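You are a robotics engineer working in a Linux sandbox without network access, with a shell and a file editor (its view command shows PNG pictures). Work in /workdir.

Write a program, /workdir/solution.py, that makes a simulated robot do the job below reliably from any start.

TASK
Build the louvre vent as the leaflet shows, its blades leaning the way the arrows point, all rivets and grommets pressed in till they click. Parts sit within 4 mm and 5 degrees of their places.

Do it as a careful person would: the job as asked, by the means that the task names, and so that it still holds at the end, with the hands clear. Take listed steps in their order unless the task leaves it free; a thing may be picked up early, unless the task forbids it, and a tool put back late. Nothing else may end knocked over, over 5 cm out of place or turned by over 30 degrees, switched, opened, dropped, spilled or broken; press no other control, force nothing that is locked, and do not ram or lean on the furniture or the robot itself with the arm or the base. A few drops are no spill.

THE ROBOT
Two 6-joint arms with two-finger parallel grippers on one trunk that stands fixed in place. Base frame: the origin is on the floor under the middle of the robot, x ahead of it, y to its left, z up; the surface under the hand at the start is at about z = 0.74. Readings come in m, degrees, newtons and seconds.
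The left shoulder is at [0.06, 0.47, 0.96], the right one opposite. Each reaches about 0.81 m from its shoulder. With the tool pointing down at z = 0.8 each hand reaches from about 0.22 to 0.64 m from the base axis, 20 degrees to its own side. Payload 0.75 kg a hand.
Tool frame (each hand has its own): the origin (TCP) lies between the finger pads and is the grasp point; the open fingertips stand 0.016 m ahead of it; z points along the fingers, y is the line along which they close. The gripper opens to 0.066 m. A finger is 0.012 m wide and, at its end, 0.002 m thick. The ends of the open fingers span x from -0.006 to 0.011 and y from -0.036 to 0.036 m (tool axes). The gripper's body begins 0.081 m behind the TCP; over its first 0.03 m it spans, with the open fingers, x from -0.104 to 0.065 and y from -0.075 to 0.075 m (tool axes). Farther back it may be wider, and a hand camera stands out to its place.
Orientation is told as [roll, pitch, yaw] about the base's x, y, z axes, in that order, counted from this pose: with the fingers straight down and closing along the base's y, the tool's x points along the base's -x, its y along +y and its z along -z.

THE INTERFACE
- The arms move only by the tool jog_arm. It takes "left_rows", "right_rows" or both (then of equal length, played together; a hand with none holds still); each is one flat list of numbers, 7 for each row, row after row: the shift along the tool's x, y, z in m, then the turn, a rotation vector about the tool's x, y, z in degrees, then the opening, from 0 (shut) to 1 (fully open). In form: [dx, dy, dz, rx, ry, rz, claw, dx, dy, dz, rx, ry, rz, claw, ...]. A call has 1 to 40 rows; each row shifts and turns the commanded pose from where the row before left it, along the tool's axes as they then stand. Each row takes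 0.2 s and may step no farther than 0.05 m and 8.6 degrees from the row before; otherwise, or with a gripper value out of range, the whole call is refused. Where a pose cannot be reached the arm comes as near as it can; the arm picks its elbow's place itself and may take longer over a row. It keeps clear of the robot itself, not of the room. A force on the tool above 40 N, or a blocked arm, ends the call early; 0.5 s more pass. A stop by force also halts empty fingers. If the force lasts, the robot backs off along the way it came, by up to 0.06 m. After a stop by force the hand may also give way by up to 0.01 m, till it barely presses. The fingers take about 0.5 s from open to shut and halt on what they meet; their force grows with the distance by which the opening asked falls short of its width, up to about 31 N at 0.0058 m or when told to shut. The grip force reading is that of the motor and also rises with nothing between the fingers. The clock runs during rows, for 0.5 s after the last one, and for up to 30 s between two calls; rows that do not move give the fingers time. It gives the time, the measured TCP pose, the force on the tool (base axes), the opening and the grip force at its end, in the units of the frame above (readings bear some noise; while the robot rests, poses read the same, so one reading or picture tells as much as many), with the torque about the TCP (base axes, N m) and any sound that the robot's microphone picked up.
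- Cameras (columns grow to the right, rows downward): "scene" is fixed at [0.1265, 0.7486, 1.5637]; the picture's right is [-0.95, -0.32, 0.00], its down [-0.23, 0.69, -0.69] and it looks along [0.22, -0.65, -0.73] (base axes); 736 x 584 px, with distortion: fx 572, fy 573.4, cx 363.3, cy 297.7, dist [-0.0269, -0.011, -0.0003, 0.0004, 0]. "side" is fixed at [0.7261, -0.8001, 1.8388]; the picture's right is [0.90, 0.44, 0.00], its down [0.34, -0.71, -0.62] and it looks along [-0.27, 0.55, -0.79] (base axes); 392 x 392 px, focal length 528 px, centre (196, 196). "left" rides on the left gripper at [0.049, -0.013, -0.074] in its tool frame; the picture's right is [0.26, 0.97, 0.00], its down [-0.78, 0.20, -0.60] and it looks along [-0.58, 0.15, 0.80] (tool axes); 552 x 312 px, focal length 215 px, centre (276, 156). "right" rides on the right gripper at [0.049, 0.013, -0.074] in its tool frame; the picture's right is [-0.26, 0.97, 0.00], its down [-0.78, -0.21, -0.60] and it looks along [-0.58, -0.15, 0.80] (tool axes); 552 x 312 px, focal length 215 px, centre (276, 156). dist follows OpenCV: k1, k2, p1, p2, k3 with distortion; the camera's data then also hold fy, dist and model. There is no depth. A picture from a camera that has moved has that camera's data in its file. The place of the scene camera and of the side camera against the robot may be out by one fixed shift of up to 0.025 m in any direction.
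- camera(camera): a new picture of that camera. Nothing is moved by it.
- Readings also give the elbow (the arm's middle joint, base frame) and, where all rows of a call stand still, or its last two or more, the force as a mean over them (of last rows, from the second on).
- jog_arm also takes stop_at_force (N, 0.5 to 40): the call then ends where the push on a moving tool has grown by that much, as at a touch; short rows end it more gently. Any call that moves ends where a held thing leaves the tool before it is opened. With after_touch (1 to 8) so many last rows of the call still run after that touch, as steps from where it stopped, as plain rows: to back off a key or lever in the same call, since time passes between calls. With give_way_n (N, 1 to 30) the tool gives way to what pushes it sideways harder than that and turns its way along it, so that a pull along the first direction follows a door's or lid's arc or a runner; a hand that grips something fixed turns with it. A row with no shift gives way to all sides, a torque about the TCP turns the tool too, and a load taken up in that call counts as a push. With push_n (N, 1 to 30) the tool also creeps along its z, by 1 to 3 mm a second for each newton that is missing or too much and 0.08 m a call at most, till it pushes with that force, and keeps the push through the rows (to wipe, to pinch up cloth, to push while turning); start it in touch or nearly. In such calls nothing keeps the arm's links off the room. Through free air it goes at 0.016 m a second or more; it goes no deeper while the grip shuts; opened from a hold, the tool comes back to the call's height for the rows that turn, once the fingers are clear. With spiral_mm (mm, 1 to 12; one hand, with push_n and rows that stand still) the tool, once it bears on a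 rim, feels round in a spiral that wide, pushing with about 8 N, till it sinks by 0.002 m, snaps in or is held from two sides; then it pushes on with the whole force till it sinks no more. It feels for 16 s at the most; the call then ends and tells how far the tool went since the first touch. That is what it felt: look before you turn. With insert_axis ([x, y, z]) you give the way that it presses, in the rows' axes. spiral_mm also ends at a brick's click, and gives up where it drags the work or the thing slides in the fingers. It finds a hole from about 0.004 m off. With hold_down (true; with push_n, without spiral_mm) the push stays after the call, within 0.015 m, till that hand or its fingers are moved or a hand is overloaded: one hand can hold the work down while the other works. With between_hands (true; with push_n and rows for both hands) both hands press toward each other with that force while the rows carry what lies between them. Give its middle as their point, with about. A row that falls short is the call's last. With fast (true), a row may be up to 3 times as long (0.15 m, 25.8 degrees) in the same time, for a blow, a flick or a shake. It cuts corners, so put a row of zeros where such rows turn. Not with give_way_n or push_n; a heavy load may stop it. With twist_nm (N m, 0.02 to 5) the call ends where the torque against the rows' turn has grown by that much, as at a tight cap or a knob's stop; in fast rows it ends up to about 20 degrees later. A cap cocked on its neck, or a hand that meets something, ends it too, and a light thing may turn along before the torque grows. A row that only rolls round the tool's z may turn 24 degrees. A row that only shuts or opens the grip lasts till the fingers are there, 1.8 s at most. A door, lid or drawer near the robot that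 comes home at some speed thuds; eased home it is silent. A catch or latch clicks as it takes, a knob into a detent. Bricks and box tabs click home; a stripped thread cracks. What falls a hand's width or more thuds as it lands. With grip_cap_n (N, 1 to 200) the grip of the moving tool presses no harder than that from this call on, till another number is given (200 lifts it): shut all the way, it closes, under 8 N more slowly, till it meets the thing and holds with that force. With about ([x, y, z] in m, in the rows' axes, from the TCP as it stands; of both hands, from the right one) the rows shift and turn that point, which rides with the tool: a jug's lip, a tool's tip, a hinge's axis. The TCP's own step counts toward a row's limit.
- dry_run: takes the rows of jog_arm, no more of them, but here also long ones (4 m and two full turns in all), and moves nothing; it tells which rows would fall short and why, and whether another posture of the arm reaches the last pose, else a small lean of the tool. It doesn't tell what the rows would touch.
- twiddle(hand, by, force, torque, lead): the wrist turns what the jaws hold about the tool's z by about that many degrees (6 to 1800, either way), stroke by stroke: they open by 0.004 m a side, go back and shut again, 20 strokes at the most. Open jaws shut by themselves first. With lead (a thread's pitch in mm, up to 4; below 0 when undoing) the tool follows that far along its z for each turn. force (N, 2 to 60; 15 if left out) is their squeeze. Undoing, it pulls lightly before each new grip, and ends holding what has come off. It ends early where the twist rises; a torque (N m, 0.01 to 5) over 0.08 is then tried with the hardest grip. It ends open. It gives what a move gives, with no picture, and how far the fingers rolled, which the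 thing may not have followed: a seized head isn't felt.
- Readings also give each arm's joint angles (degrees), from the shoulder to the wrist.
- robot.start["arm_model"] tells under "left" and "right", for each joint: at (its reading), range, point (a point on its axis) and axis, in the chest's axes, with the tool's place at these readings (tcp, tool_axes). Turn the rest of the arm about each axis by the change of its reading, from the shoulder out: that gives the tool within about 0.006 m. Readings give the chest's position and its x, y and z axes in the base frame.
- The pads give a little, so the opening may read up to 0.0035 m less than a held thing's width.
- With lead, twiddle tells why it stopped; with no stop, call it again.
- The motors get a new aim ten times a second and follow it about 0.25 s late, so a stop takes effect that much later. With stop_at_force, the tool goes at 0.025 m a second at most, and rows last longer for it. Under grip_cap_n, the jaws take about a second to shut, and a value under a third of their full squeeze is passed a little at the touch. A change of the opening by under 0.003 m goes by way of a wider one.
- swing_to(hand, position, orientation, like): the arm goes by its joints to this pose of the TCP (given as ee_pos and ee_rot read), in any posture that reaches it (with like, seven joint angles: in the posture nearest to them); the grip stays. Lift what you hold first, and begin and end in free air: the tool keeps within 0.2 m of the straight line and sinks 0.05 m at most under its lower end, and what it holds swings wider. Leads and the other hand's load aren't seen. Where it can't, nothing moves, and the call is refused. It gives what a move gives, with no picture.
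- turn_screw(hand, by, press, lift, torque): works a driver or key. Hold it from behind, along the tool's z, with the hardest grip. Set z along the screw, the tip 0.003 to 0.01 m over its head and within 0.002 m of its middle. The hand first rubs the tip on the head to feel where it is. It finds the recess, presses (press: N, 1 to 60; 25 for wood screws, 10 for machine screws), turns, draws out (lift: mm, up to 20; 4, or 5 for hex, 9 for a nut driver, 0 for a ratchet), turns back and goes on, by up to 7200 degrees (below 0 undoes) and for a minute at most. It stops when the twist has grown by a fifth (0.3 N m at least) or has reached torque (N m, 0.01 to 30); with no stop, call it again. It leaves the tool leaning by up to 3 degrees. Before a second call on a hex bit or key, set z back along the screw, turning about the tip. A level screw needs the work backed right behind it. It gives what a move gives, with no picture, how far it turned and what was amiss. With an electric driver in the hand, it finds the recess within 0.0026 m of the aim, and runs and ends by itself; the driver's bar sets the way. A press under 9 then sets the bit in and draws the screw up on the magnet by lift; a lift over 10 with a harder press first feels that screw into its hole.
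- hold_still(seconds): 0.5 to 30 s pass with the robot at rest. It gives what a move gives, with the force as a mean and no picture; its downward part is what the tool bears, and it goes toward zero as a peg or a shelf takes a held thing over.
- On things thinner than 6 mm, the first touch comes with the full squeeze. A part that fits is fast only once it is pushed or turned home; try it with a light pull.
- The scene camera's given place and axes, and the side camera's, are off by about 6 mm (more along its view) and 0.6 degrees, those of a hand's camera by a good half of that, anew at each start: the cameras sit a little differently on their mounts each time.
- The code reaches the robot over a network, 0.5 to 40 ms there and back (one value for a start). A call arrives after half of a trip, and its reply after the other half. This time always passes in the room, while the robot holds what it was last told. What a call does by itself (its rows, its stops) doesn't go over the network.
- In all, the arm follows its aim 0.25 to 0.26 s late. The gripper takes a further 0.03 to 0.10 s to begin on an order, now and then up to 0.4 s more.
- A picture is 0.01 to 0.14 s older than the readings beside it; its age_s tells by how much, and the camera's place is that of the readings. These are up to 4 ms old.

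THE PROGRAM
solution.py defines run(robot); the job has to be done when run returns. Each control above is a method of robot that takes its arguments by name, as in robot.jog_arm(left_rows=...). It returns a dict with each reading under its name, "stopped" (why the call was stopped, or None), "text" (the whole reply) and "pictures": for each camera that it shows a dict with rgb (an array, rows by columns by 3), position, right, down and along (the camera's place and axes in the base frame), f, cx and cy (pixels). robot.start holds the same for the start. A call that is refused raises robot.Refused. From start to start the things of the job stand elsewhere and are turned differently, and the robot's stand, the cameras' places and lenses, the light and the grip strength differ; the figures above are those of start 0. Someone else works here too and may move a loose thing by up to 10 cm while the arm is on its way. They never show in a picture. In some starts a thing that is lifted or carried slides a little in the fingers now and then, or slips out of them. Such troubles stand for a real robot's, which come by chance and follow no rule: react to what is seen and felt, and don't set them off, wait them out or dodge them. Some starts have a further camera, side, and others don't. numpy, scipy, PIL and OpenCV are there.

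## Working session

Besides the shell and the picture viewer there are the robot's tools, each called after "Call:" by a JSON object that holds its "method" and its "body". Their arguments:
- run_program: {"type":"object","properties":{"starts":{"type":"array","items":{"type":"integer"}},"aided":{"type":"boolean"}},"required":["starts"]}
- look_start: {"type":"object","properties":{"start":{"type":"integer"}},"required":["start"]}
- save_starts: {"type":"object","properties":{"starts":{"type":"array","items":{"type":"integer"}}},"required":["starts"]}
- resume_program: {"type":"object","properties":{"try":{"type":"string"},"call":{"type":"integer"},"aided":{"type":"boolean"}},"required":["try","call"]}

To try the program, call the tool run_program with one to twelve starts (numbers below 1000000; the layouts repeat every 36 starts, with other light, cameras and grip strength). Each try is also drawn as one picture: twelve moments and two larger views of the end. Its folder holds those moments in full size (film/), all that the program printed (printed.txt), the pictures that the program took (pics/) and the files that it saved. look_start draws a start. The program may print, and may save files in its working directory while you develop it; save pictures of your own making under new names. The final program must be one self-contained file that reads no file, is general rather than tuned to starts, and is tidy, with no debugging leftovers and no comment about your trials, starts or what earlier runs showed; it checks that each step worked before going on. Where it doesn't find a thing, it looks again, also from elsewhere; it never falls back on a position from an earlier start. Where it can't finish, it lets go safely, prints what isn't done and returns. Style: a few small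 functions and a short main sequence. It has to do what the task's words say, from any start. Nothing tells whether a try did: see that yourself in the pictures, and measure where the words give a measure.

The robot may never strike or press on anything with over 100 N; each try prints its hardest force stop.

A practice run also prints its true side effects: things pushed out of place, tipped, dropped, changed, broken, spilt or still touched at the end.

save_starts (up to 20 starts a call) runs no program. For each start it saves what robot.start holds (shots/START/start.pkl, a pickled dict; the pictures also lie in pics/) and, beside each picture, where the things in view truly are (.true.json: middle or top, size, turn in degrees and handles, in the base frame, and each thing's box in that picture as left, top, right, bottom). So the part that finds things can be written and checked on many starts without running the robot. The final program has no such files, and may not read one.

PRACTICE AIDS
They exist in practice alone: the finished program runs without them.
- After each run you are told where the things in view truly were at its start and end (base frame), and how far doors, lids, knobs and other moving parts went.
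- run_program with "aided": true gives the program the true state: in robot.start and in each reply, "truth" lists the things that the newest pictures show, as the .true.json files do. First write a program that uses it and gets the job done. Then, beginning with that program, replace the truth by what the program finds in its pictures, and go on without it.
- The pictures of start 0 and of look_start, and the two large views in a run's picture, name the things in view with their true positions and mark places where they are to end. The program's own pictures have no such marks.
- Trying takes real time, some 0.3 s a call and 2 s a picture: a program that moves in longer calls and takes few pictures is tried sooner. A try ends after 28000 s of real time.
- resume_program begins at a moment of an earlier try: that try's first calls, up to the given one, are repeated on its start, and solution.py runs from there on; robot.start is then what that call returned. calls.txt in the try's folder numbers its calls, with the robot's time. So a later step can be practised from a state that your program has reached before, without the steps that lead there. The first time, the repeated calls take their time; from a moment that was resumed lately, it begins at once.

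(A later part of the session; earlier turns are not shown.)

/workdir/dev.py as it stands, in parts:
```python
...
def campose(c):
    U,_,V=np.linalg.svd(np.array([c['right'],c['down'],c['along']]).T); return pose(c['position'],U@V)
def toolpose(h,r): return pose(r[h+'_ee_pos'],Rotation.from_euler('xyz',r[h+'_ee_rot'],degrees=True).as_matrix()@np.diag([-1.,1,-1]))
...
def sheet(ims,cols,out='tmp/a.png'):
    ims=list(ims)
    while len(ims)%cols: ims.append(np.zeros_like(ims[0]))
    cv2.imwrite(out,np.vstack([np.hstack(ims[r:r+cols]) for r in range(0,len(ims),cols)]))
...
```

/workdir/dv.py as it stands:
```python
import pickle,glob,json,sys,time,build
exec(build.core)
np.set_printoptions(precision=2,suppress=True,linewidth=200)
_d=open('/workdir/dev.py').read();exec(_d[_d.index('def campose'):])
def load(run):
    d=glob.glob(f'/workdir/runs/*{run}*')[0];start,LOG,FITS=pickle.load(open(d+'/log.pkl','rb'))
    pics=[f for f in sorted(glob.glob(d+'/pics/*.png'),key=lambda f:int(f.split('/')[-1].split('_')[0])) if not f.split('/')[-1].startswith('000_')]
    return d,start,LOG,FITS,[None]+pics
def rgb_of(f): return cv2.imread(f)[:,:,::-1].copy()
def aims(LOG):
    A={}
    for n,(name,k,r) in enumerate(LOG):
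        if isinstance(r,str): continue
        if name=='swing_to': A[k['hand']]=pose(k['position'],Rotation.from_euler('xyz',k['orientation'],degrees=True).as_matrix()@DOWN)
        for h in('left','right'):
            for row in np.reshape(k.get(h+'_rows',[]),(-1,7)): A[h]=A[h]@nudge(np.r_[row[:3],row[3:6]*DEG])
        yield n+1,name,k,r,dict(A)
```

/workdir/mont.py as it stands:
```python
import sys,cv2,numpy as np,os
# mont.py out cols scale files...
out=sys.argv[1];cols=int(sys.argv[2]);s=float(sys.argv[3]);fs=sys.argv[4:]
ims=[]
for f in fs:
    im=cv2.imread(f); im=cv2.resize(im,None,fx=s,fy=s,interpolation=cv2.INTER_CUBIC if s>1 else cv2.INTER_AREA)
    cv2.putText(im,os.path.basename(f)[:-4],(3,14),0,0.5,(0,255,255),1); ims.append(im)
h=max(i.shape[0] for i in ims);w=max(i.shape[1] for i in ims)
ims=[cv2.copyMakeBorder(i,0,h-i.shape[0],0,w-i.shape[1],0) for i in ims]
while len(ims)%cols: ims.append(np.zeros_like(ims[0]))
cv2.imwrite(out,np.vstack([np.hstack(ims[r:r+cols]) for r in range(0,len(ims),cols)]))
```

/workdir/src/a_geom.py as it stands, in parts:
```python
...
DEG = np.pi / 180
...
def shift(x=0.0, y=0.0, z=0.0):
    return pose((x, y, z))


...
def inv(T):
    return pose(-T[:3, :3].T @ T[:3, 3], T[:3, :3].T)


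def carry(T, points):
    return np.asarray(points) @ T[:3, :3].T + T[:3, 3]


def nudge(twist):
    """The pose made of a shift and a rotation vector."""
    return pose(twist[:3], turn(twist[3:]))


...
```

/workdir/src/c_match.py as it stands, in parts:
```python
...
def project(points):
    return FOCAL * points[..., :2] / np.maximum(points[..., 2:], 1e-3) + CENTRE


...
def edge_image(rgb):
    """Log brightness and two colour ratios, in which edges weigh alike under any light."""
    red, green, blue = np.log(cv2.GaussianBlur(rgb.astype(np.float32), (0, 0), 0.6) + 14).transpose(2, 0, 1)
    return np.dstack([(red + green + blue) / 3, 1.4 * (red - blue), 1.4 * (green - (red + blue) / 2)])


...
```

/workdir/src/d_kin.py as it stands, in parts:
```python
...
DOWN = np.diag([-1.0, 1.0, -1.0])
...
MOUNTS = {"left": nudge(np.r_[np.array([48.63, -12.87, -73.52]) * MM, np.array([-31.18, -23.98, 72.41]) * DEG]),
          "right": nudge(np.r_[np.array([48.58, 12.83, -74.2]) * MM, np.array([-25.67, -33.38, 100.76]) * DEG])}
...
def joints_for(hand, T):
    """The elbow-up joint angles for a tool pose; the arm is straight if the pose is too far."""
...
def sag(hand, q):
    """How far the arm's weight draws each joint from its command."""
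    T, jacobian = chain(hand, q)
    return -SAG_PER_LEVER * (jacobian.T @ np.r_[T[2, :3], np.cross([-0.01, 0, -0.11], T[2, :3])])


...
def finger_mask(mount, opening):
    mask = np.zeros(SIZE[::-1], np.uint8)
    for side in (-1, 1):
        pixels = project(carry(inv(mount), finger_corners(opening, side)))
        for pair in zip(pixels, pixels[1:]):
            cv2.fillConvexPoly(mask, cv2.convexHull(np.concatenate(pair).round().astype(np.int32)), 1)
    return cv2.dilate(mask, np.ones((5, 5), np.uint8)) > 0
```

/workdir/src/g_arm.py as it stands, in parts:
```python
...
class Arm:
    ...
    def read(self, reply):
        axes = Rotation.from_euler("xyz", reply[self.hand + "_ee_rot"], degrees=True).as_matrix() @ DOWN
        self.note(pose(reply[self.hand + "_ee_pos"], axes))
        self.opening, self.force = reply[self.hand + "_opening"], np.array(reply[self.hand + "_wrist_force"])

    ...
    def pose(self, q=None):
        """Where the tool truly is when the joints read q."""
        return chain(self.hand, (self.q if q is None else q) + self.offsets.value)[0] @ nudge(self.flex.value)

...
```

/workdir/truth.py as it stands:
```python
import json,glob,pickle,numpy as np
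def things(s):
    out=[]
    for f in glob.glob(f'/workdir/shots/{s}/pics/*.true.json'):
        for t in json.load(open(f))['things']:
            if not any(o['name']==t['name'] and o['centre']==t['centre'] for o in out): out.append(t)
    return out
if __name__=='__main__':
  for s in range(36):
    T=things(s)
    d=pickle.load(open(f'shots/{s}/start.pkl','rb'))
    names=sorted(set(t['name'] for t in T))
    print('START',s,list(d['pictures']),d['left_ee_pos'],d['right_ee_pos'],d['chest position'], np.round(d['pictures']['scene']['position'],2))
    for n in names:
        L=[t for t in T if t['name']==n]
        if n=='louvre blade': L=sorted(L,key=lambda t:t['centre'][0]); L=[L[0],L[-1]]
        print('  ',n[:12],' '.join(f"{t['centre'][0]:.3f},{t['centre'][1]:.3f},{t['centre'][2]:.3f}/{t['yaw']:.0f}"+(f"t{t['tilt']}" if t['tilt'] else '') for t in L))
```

```bash
cd /workdir && export OMP_NUM_THREADS=1 OPENBLAS_NUM_THREADS=1 && cat > t12.py <<'E'
exec(open('dv.py').read())
d,start,LOG,FITS,pics=load('009')
h='left';A=None;q0=None
for n,(name,k,r) in enumerate(LOG):
    if name=='camera':continue
    q=joints_for(h,toolpose(h,r))
    if name=='swing_to' and k['hand']==h: A=pose(k['position'],Rotation.from_euler('xyz',k['orientation'],degrees=True).as_matrix()@DOWN)
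    L=[]
    for row in np.reshape(k.get(h+'_rows',[]),(-1,7)): A=A@nudge(np.r_[row[:3],row[3:6]*DEG]);L.append(A)
    if len(L)>=3 and n<75:
        ql=joints_for(h,L[-3]);e=(ql+sag(h,q)-q)/DEG
        print(n+1,len(L),'moved',np.round((q-q0)/DEG,2),'lead',np.round(e,2))
    q0=q
E
python3 t12.py
```

```text
9 23 moved [ -2.05  12.47  20.6   15.89 -34.07 -52.84] lead [ 0.02  0.82  0.49  0.26 -0.25 -0.2 ]
11 6 moved [-1.12  3.97  1.62  0.98 -5.62 -1.58] lead [ 0.08  0.77  0.49 -0.26 -0.41  0.28]
12 4 moved [ 0.32 -0.47  0.07 -0.37 -0.16  0.84] lead [ 0.22 -1.13  0.27 -0.32 -0.29  0.33]
14 4 moved [-0.05  0.46 -0.31 -0.51 -0.13  0.13] lead [-0.08  0.79 -0.18  0.13  0.12 -0.22]
15 4 moved [-0.07 -0.41  0.32  0.75 -0.15 -0.84] lead [ 0.01 -1.09  0.45 -0.16  0.51  0.24]
16 4 moved [ 0.06  0.41 -0.18  0.1   0.67  0.04] lead [ 0.2   0.79 -0.25 -0.64 -0.02  1.01]
17 4 moved [ 0.09 -0.32  0.12 -1.36 -0.51  1.72] lead [-0.05 -1.19  0.51  0.53 -0.22 -0.48]
18 6 moved [-0.21  2.55  0.43  1.21 -2.39 -1.77] lead [ 0.06  0.79  0.36 -0.32 -0.32  0.51]
19 4 moved [ 0.22 -0.28 -0.12 -0.54 -0.37  0.72] lead [ 0.09 -1.14 -0.39  0.    0.11  0.34]
20 4 moved [-0.19  0.21 -0.07  0.09  0.46  0.01] lead [-0.04  0.91 -0.34 -0.08  0.28  0.43]
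21 4 moved [ 0.07 -0.15  0.07 -0.12 -0.21  0.19] lead [ 0.21 -1.19 -0.01 -0.04 -0.08  0.34]
23 3 moved [-0.03  0.05 -0.08 -0.15  0.24  0.1 ] lead [ 0.11 -0.13  0.08  0.23 -0.07 -0.05]
25 7 moved [-0.   -4.67 -0.49  0.91  4.95 -0.94] lead [ 0.02 -1.05 -0.52  0.23  0.52 -0.33]
27 17 moved [-10.98  24.64 -46.88  13.47  26.11 -48.65] lead [-0.02  0.43  0.03  0.01 -0.3  -0.08]
29 6 moved [ 0.02  3.04  0.85 -0.05 -3.53 -0.61] lead [ 0.2   1.15  0.18 -0.13 -0.1  -0.13]
31 4 moved [ 0.07  0.3  -0.5  -0.13  0.14  0.57] lead [ 0.23  1.06 -0.31 -0.09  0.05  0.1 ]
32 4 moved [ 0.07  0.01  0.04  0.14 -0.09 -0.32] lead [ 0.19 -0.74  0.61 -0.02 -0.29 -0.27]
33 4 moved [-0.01  0.    0.36 -0.26 -0.16  0.3 ] lead [ 0.01 -1.01  0.34 -0.01 -0.07  0.03]
34 4 moved [ 0.01 -0.06 -0.09  0.33 -0.02 -0.56] lead [ 0.03 -1.05 -0.49 -0.02  0.43 -0.09]
36 3 moved [-0.02  0.64 -0.34 -0.03 -0.33  0.26] lead [ 0.14  0.68 -0.14 -0.24  0.04  0.29]
38 3 moved [ 0.08  0.41  0.11 -0.5  -0.36  0.33] lead [0.12 0.9  0.35 0.19 0.08 0.04]
46 5 moved [ 0.01  0.03 -0.06  0.05  0.19 -0.21] lead [ 0.   -0.09  0.13 -0.   -0.14  0.1 ]
47 3 moved [ 0.   -0.01 -0.   -0.    0.01  0.  ] lead [ 0.   -0.08  0.13  0.   -0.16  0.1 ]
48 6 moved [ 0.04 -2.11 -0.84 -0.43  3.25  0.82] lead [ 0.01 -1.53 -0.15 -0.14  0.07  0.14]
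50 16 moved [  4.08 -20.85  37.26  17.58 -24.72 -12.73] lead [ 0.07 -0.6   0.29 -0.48 -0.08  0.3 ]
52 6 moved [ 0.12  3.27  1.96  5.04 -5.54 -5.93] lead [ 0.12  0.98  0.39 -0.   -0.09 -0.2 ]
54 6 moved [-0.24  2.23 -0.01  3.91 -1.33 -4.46] lead [-0.07  0.93  0.08 -0.45 -0.48  0.39]
55 4 moved [ 0.14 -0.07  0.08 -0.82 -0.39  1.16] lead [ 0.06 -1.21  0.33 -0.01 -0.   -0.03]
57 4 moved [-0.08 -0.09  0.06  1.15 -0.03 -1.58] lead [-0.03 -1.16  0.16 -0.74 -0.05  0.7 ]
58 3 moved [-0.02 -0.01 -0.03 -0.55  0.34  0.49] lead [ 0.02 -0.05 -0.09 -0.32 -0.14  0.49]
60 6 moved [-0.17 -4.26 -0.58 -6.    4.1   6.79] lead [ 0.11 -1.14 -0.3  -0.08  0.25 -0.03]
62 26 moved [  3.91  -7.73  10.21 -65.95   4.62 132.65] lead [ 0.15 -0.09  0.1  -0.01 -0.    0.34]
64 5 moved [ 0.3   3.66  0.97 -6.54 -3.53  7.77] lead [ 0.3   0.89  0.58 -0.06 -0.22  0.37]
66 4 moved [-0.05  0.23  0.12  0.59 -0.19 -0.66] lead [ 0.11  0.88  0.5  -0.62 -0.37  1.  ]
67 4 moved [-0.04 -0.24  0.04 -0.74 -0.2   0.67] lead [ 0.3  -1.14  0.36 -0.2  -0.25  0.72]
68 4 moved [ 0.09  0.25 -0.08 -0.27  0.15  0.65] lead [0.27 0.89 0.03 0.38 0.09 0.12]
70 3 moved [-0.22  0.58  0.14 -0.72 -0.93  0.59] lead [0.33 0.69 0.46 0.29 0.1  0.14]
72 4 moved [ 0.08  1.24  0.15 -2.36 -0.88  2.73] lead [ 0.27  0.65  0.39  0.88 -0.07 -0.71]
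75 4 moved [-0.02  0.04  0.02 -0.08 -0.06  0.26] lead [ 0.12 -0.16  0.03  0.29 -0.04 -0.28]
```

```bash
cd /workdir && python3 mont.py tmp/a.png 2 1.3 runs/009_start15/pics/{000_left,000_right,003_left,004_right,013_left,062_left}.png
```

```text
(no output)
```

View /workdir/tmp/a.png

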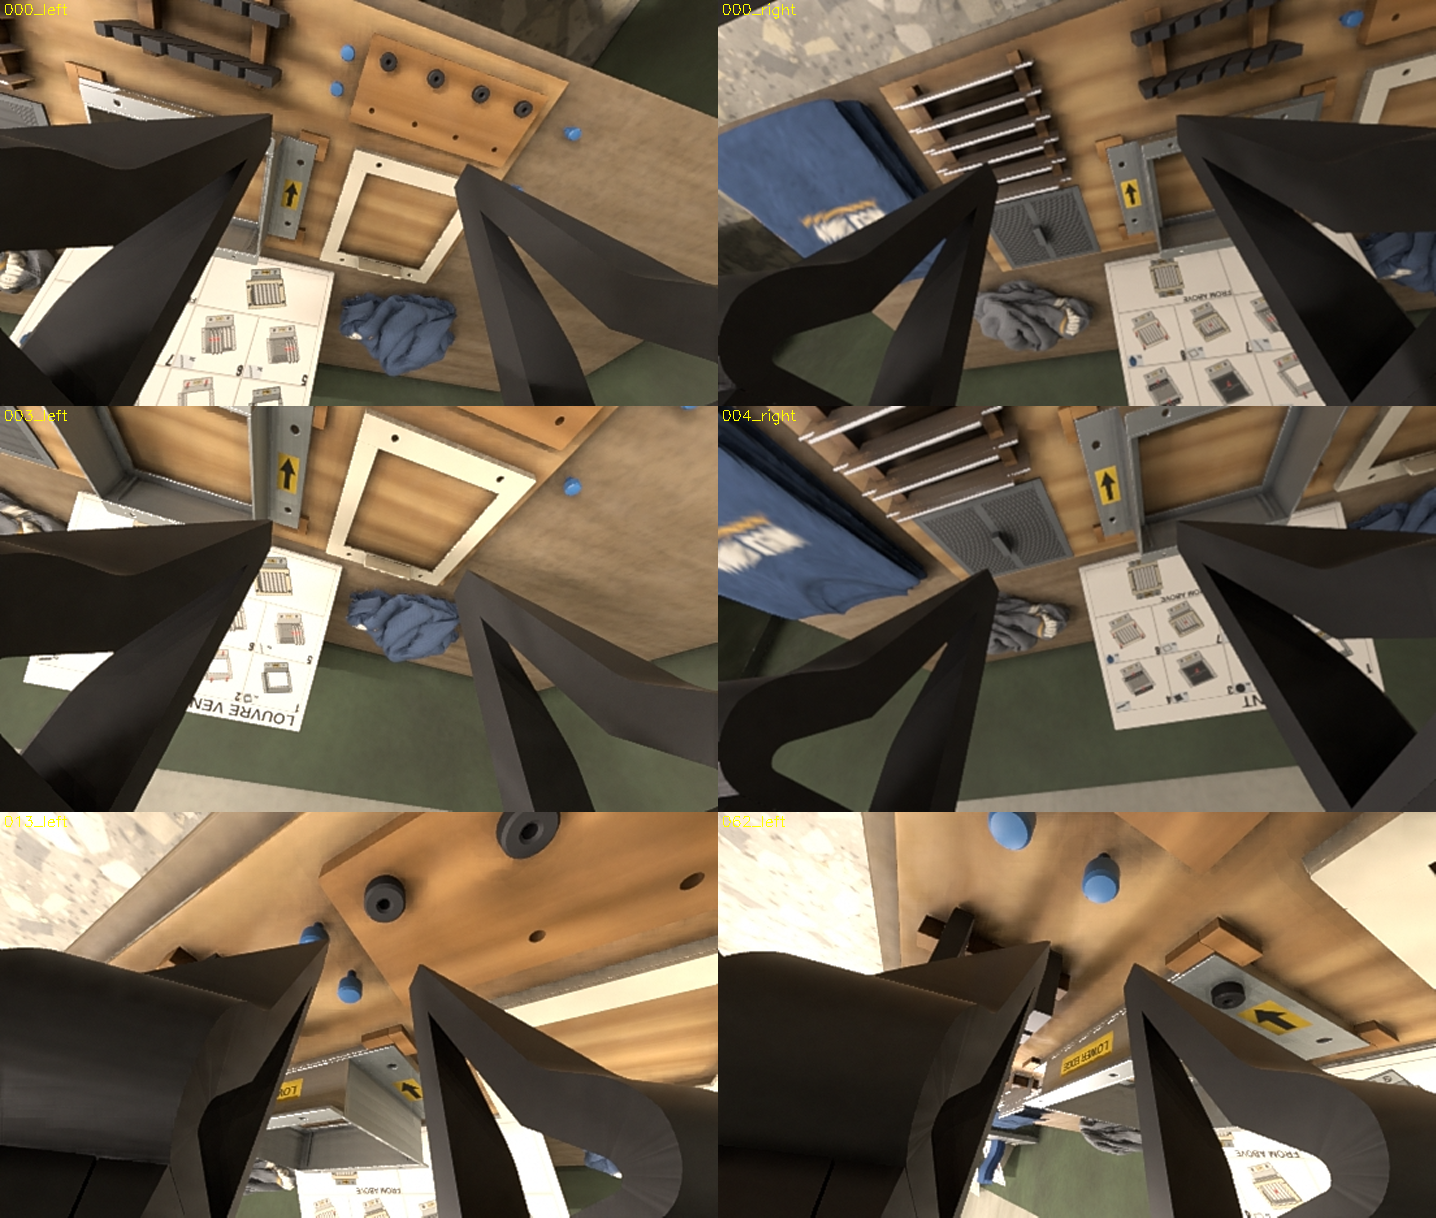

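```bash
cd /workdir && export OMP_NUM_THREADS=1 OPENBLAS_NUM_THREADS=1 && cat > t13.py <<'E'
exec(open('dv.py').read())
from truth import things
def blobs(image,blocked,T,colour):
    step=.002
    xs,ys=np.arange(-.29,.17,step),np.arange(-.42,.56,step)
    grid=np.dstack([*np.meshgrid(xs,ys),np.full((len(ys),len(xs)),.008)])
    px=project(carry(T,grid)).astype(np.float32)
    tone=cv2.GaussianBlur(cv2.remap(image@np.float32(colour),px,None,cv2.INTER_LINEAR,borderMode=cv2.BORDER_REPLICATE),(0,0),1.7)
    unseen=cv2.remap(blocked.view(np.uint8),px,None,cv2.INTER_NEAREST,borderValue=1)>0
    ring=np.sort([np.roll(tone,(round(9*np.sin(a)),round(9*np.cos(a))),(0,1)) for a in np.arange(10)*np.pi/5],0)
    score=np.where(unseen,-9,tone-ring[-3])
    pk=(score==cv2.dilate(score,np.ones((11,11))))&(score>.3)
    return grid[pk],score[pk],tone[pk],px[pk]
ims=[]
for s in range(36):
    c=json.load(open(f'shots/{s}/pics/000_left.json'));rgb=rgb_of(f'shots/{s}/pics/000_left.png')
    T=things(s);sc=[t for t in T if 'screen' in t['name']][0]
    B=shift(sc['centre'][0]-.042,sc['centre'][1]+.2855,.752)
    bl=finger_mask(MOUNTS['left'],.0662)
    g,score,tone,px=blobs(edge_image(rgb),bl,inv(campose(c))@B,(0,-1,0))
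    tr=[t for t in json.load(open(f'shots/{s}/pics/000_left.true.json'))['things'] if 'rivet' in t['name']]
    o=np.argsort(-(score+tone))[:7]
    print(s,len(tr),' '.join(f'{score[i]:.1f}/{tone[i]:.1f}'+('*' if any(t['box'][0]-2<px[i][0]<t['box'][2]+2 and t['box'][1]-2<px[i][1]<t['box'][3]+2 for t in tr) else '') for i in o))
    im=rgb[:,:,::-1].copy();im[bl&~(cv2.erode(bl.view(np.uint8),np.ones((3,3)))>0)]=(0,255,0)
    for i in o: cv2.circle(im,tuple(px[i].astype(int).tolist()),10,(0,0,255) if tone[i]>.3 else (255,0,255))
    cv2.putText(im,str(s),(3,14),0,.5,(0,255,255));ims.append(im)
sheet([ims[i] for i in (2,3,6,11,13,19,22,26,30,34,8,17)],3)
E
python3 t13.py
```

```text
0 3 1.5/0.5* 1.3/0.6* 1.3/0.6 1.3/0.4* 0.8/-0.4 0.8/-0.4 0.8/-0.4Traceback (most recent call last):
  File "/workdir/t13.py", line 23, in <module>
    print(s,len(tr),' '.join(f'{score[i]:.1f}/{tone[i]:.1f}'+('*' if any(t['box'][0]-2<px[i][0]<t['box'][2]+2 and t['box'][1]-2<px[i][1]<t['box'][3]+2 for t in tr) else '') for i in o))
                    ~~~~~~~~^^^^^^^^^^^^^^^^^^^^^^^^^^^^^^^^^^^^^^^^^^^^^^^^^^^^^^^^^^^^^^^^^^^^^^^^^^^^^^^^^^^^^^^^^^^^^^^^^^^^^^^^^^^^^^^^^^^^^^^^^^^^^^^^^^^^^^^^^^^^^^^^^^^^^^^^^^^^
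  File "/workdir/t13.py", line 23, in <genexpr>
    print(s,len(tr),' '.join(f'{score[i]:.1f}/{tone[i]:.1f}'+('*' if any(t['box'][0]-2<px[i][0]<t['box'][2]+2 and t['box'][1]-2<px[i][1]<t['box'][3]+2 for t in tr) else '') for i in o))
                                                                     ~~~^^^^^^^^^^^^^^^^^^^^^^^^^^^^^^^^^^^^^^^^^^^^^^^^^^^^^^^^^^^^^^^^^^^^^^^^^^^^^^^^^^^^^^^^^^^
  File "/workdir/t13.py", line 23, in <genexpr>
    print(s,len(tr),' '.join(f'{score[i]:.1f}/{tone[i]:.1f}'+('*' if any(t['box'][0]-2<px[i][0]<t['box'][2]+2 and t['box'][1]-2<px[i][1]<t['box'][3]+2 for t in tr) else '') for i in o))
                                                                         ~^^^^^^^
KeyError: 'box'
```

View /workdir/tmp/a.png

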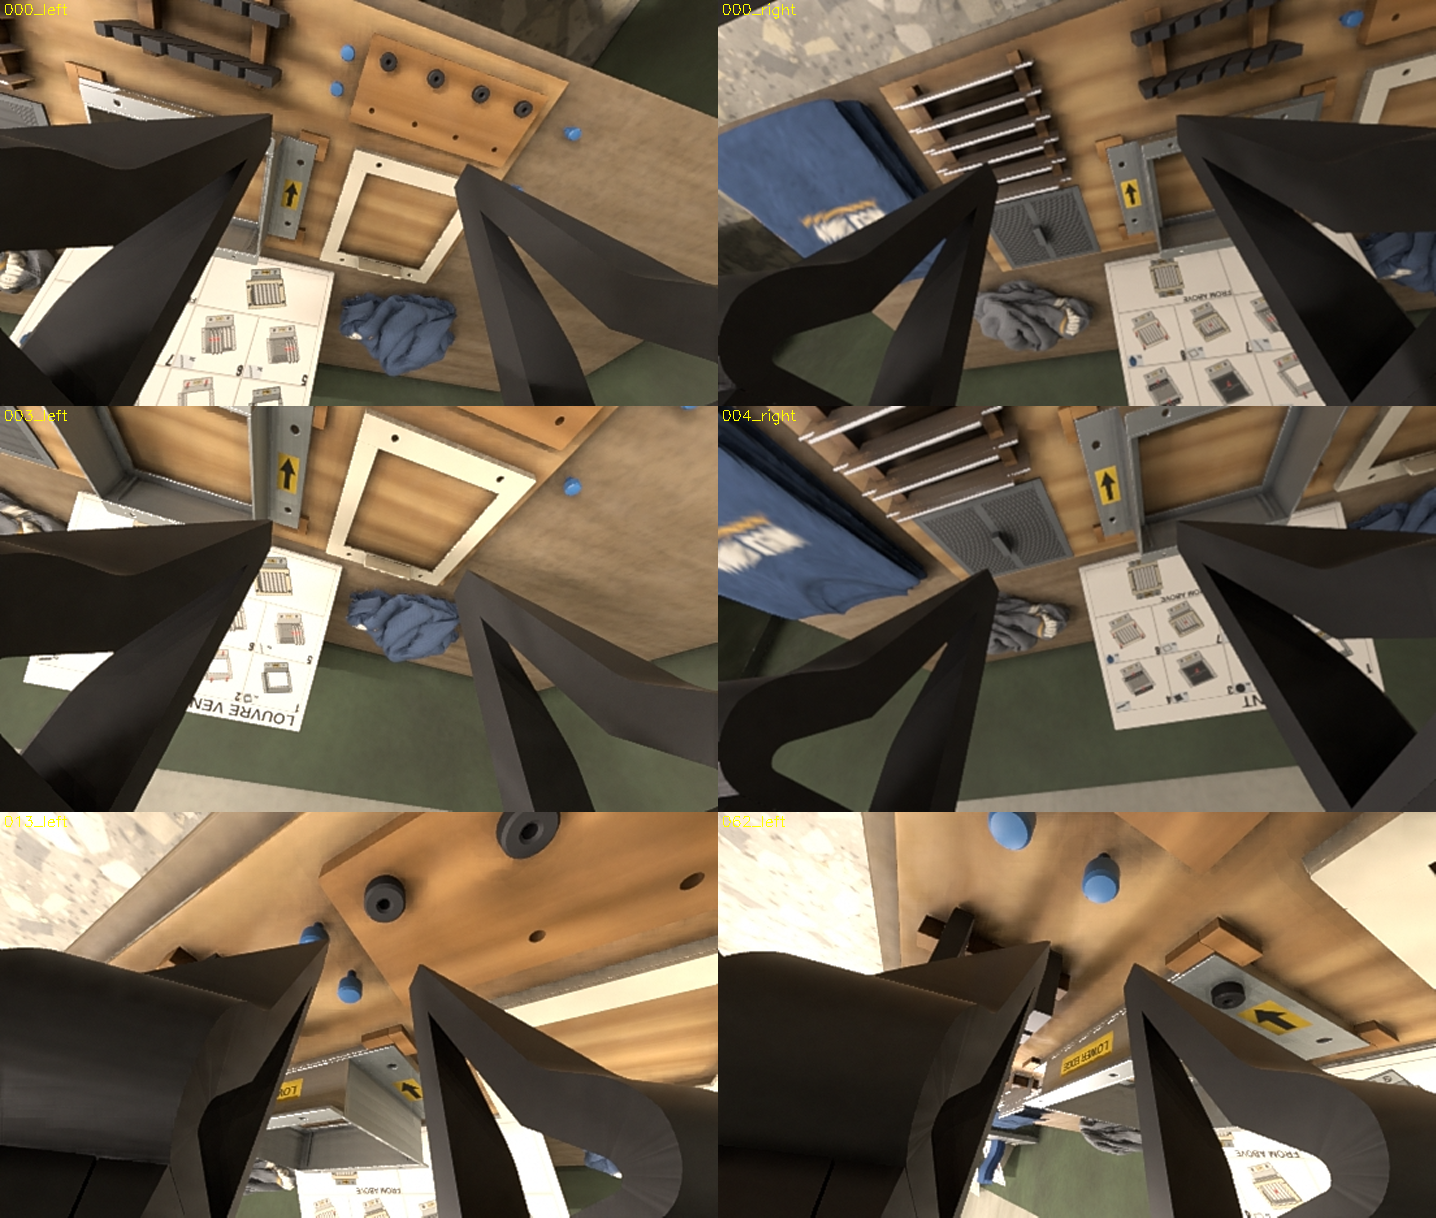

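```bash
cd /workdir && export OMP_NUM_THREADS=1 OPENBLAS_NUM_THREADS=1 && sed -i "s/if 'rivet' in t\['name'\]\]/if 'rivet' in t['name'] and 'box' in t]/; s/\[:7\]/[:6]/" t13.py && python3 t13.py
```

```text
0 3 1.5/0.5* 1.3/0.6* 1.3/0.6 1.3/0.4* 0.8/-0.4 0.8/-0.4
1 2 1.5/0.8* 1.3/0.9* 1.0/0.9 0.8/-0.1 0.8/-0.1 0.8/-0.1
2 3 1.3/0.7* 1.1/0.8 1.1/0.8* 1.1/0.7* 0.5/0.4 0.4/0.4
3 1 1.3/0.8 1.1/0.7* 0.8/0.3 0.4/-0.4 0.4/-0.4
4 3 1.6/0.8 1.6/0.8* 1.3/0.7* 1.2/0.7* 0.9/-0.2 0.9/-0.2
5 3 1.5/0.6* 1.3/0.7* 1.5/0.5* 0.8/-0.4 0.7/-0.4 0.4/-0.3
6 3 1.5/0.7 1.5/0.7* 1.3/0.7* 1.3/0.7* 0.6/0.2 0.9/-0.3
7 3 1.6/0.7* 1.4/0.8* 1.4/0.7* 1.1/0.8 0.9/-0.3 0.9/-0.3
8 2 1.4/0.8* 1.0/0.6* 0.6/0.3 0.6/0.2 0.6/0.2 0.9/-0.2
9 3 1.6/0.7 1.5/0.7* 1.3/0.7* 1.1/0.7* 0.6/0.2 0.4/0.3
10 2 1.4/0.9* 1.2/0.9 1.1/0.7* 0.9/-0.1 0.9/-0.1 0.9/-0.2
11 3 1.3/1.1* 1.3/1.0* 1.2/1.0 1.0/1.0* 0.9/0.2 0.9/0.1
12 3 1.6/0.8* 1.4/0.9* 1.2/0.6 0.8/-0.2 0.7/-0.2 0.4/-0.1
13 3 1.6/0.7* 1.4/0.6* 1.2/0.7* 1.2/0.7 0.9/-0.3 0.9/-0.3
14 3 1.5/0.7* 1.3/0.8* 1.3/0.7* 1.2/0.8 0.9/-0.3 0.9/-0.3
15 2 1.5/0.7* 1.5/0.7* 1.4/0.8 0.8/-0.2 0.8/-0.2 0.8/-0.2
16 2 1.6/0.8* 1.5/0.8* 1.2/0.8 0.6/0.4 0.6/0.3 0.8/-0.2
17 2 1.5/0.8 1.4/0.8* 1.2/0.7* 0.6/0.2 0.8/-0.2 0.8/-0.2
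18 2 1.7/0.8 1.3/0.8* 1.3/0.8* 0.9/-0.2 0.9/-0.1 0.9/-0.2
19 3 1.5/0.8* 1.4/0.9 1.3/0.7* 1.2/0.6* 0.9/-0.1 0.9/-0.1
20 3 1.4/0.9* 1.5/0.7 1.2/0.8* 1.3/0.7* 0.6/0.2 0.9/-0.1
21 1 1.4/0.8 1.4/0.8* 0.9/-0.2 0.9/-0.3 0.8/-0.3 0.8/-0.3
22 3 1.6/0.8 1.5/0.7* 1.4/0.8* 1.4/0.6* 0.5/0.3 0.9/-0.2
23 3 1.5/0.6* 1.4/0.7 1.4/0.7* 1.2/0.6* 0.6/0.2 0.5/0.2
24 2 1.4/0.9* 1.3/0.9 1.2/0.8* 0.8/-0.1 0.8/-0.1 0.8/-0.1
25 3 1.6/0.6* 1.4/0.7 1.3/0.6* 1.1/0.7* 0.6/0.2 0.9/-0.4
26 3 1.5/0.9 1.3/0.9* 1.2/0.9* 1.1/0.9* 0.9/-0.1 0.9/-0.1
27 3 1.4/0.8* 1.4/0.7* 1.3/0.7* 1.1/0.6 0.8/-0.3 0.8/-0.3
28 3 1.6/0.8* 1.5/0.7* 1.3/0.8 1.3/0.6* 0.9/-0.1 0.9/-0.1
29 3 1.4/0.8* 1.4/0.8* 1.5/0.7* 1.3/0.7 0.6/0.3 0.8/-0.3
30 3 1.5/0.7* 1.4/0.8 1.3/0.7* 1.1/0.8* 0.8/-0.2 0.8/-0.3
31 3 1.7/0.8* 1.4/0.9* 1.3/0.8* 0.9/0.7 0.5/0.4 0.6/0.3
32 1 1.3/0.8 1.2/0.7* 0.9/-0.2 0.9/-0.2 0.9/-0.2 0.9/-0.2
33 3 1.8/0.7 1.6/0.7* 1.3/0.7* 1.3/0.7* 0.5/0.3 0.9/-0.2
34 3 1.6/0.9* 1.3/0.9* 1.3/0.9* 0.9/-0.0 0.9/-0.1 0.9/-0.1
35 2 1.5/0.9 1.3/0.9* 1.3/0.8* 0.6/0.4 0.5/0.4 0.3/0.4
```

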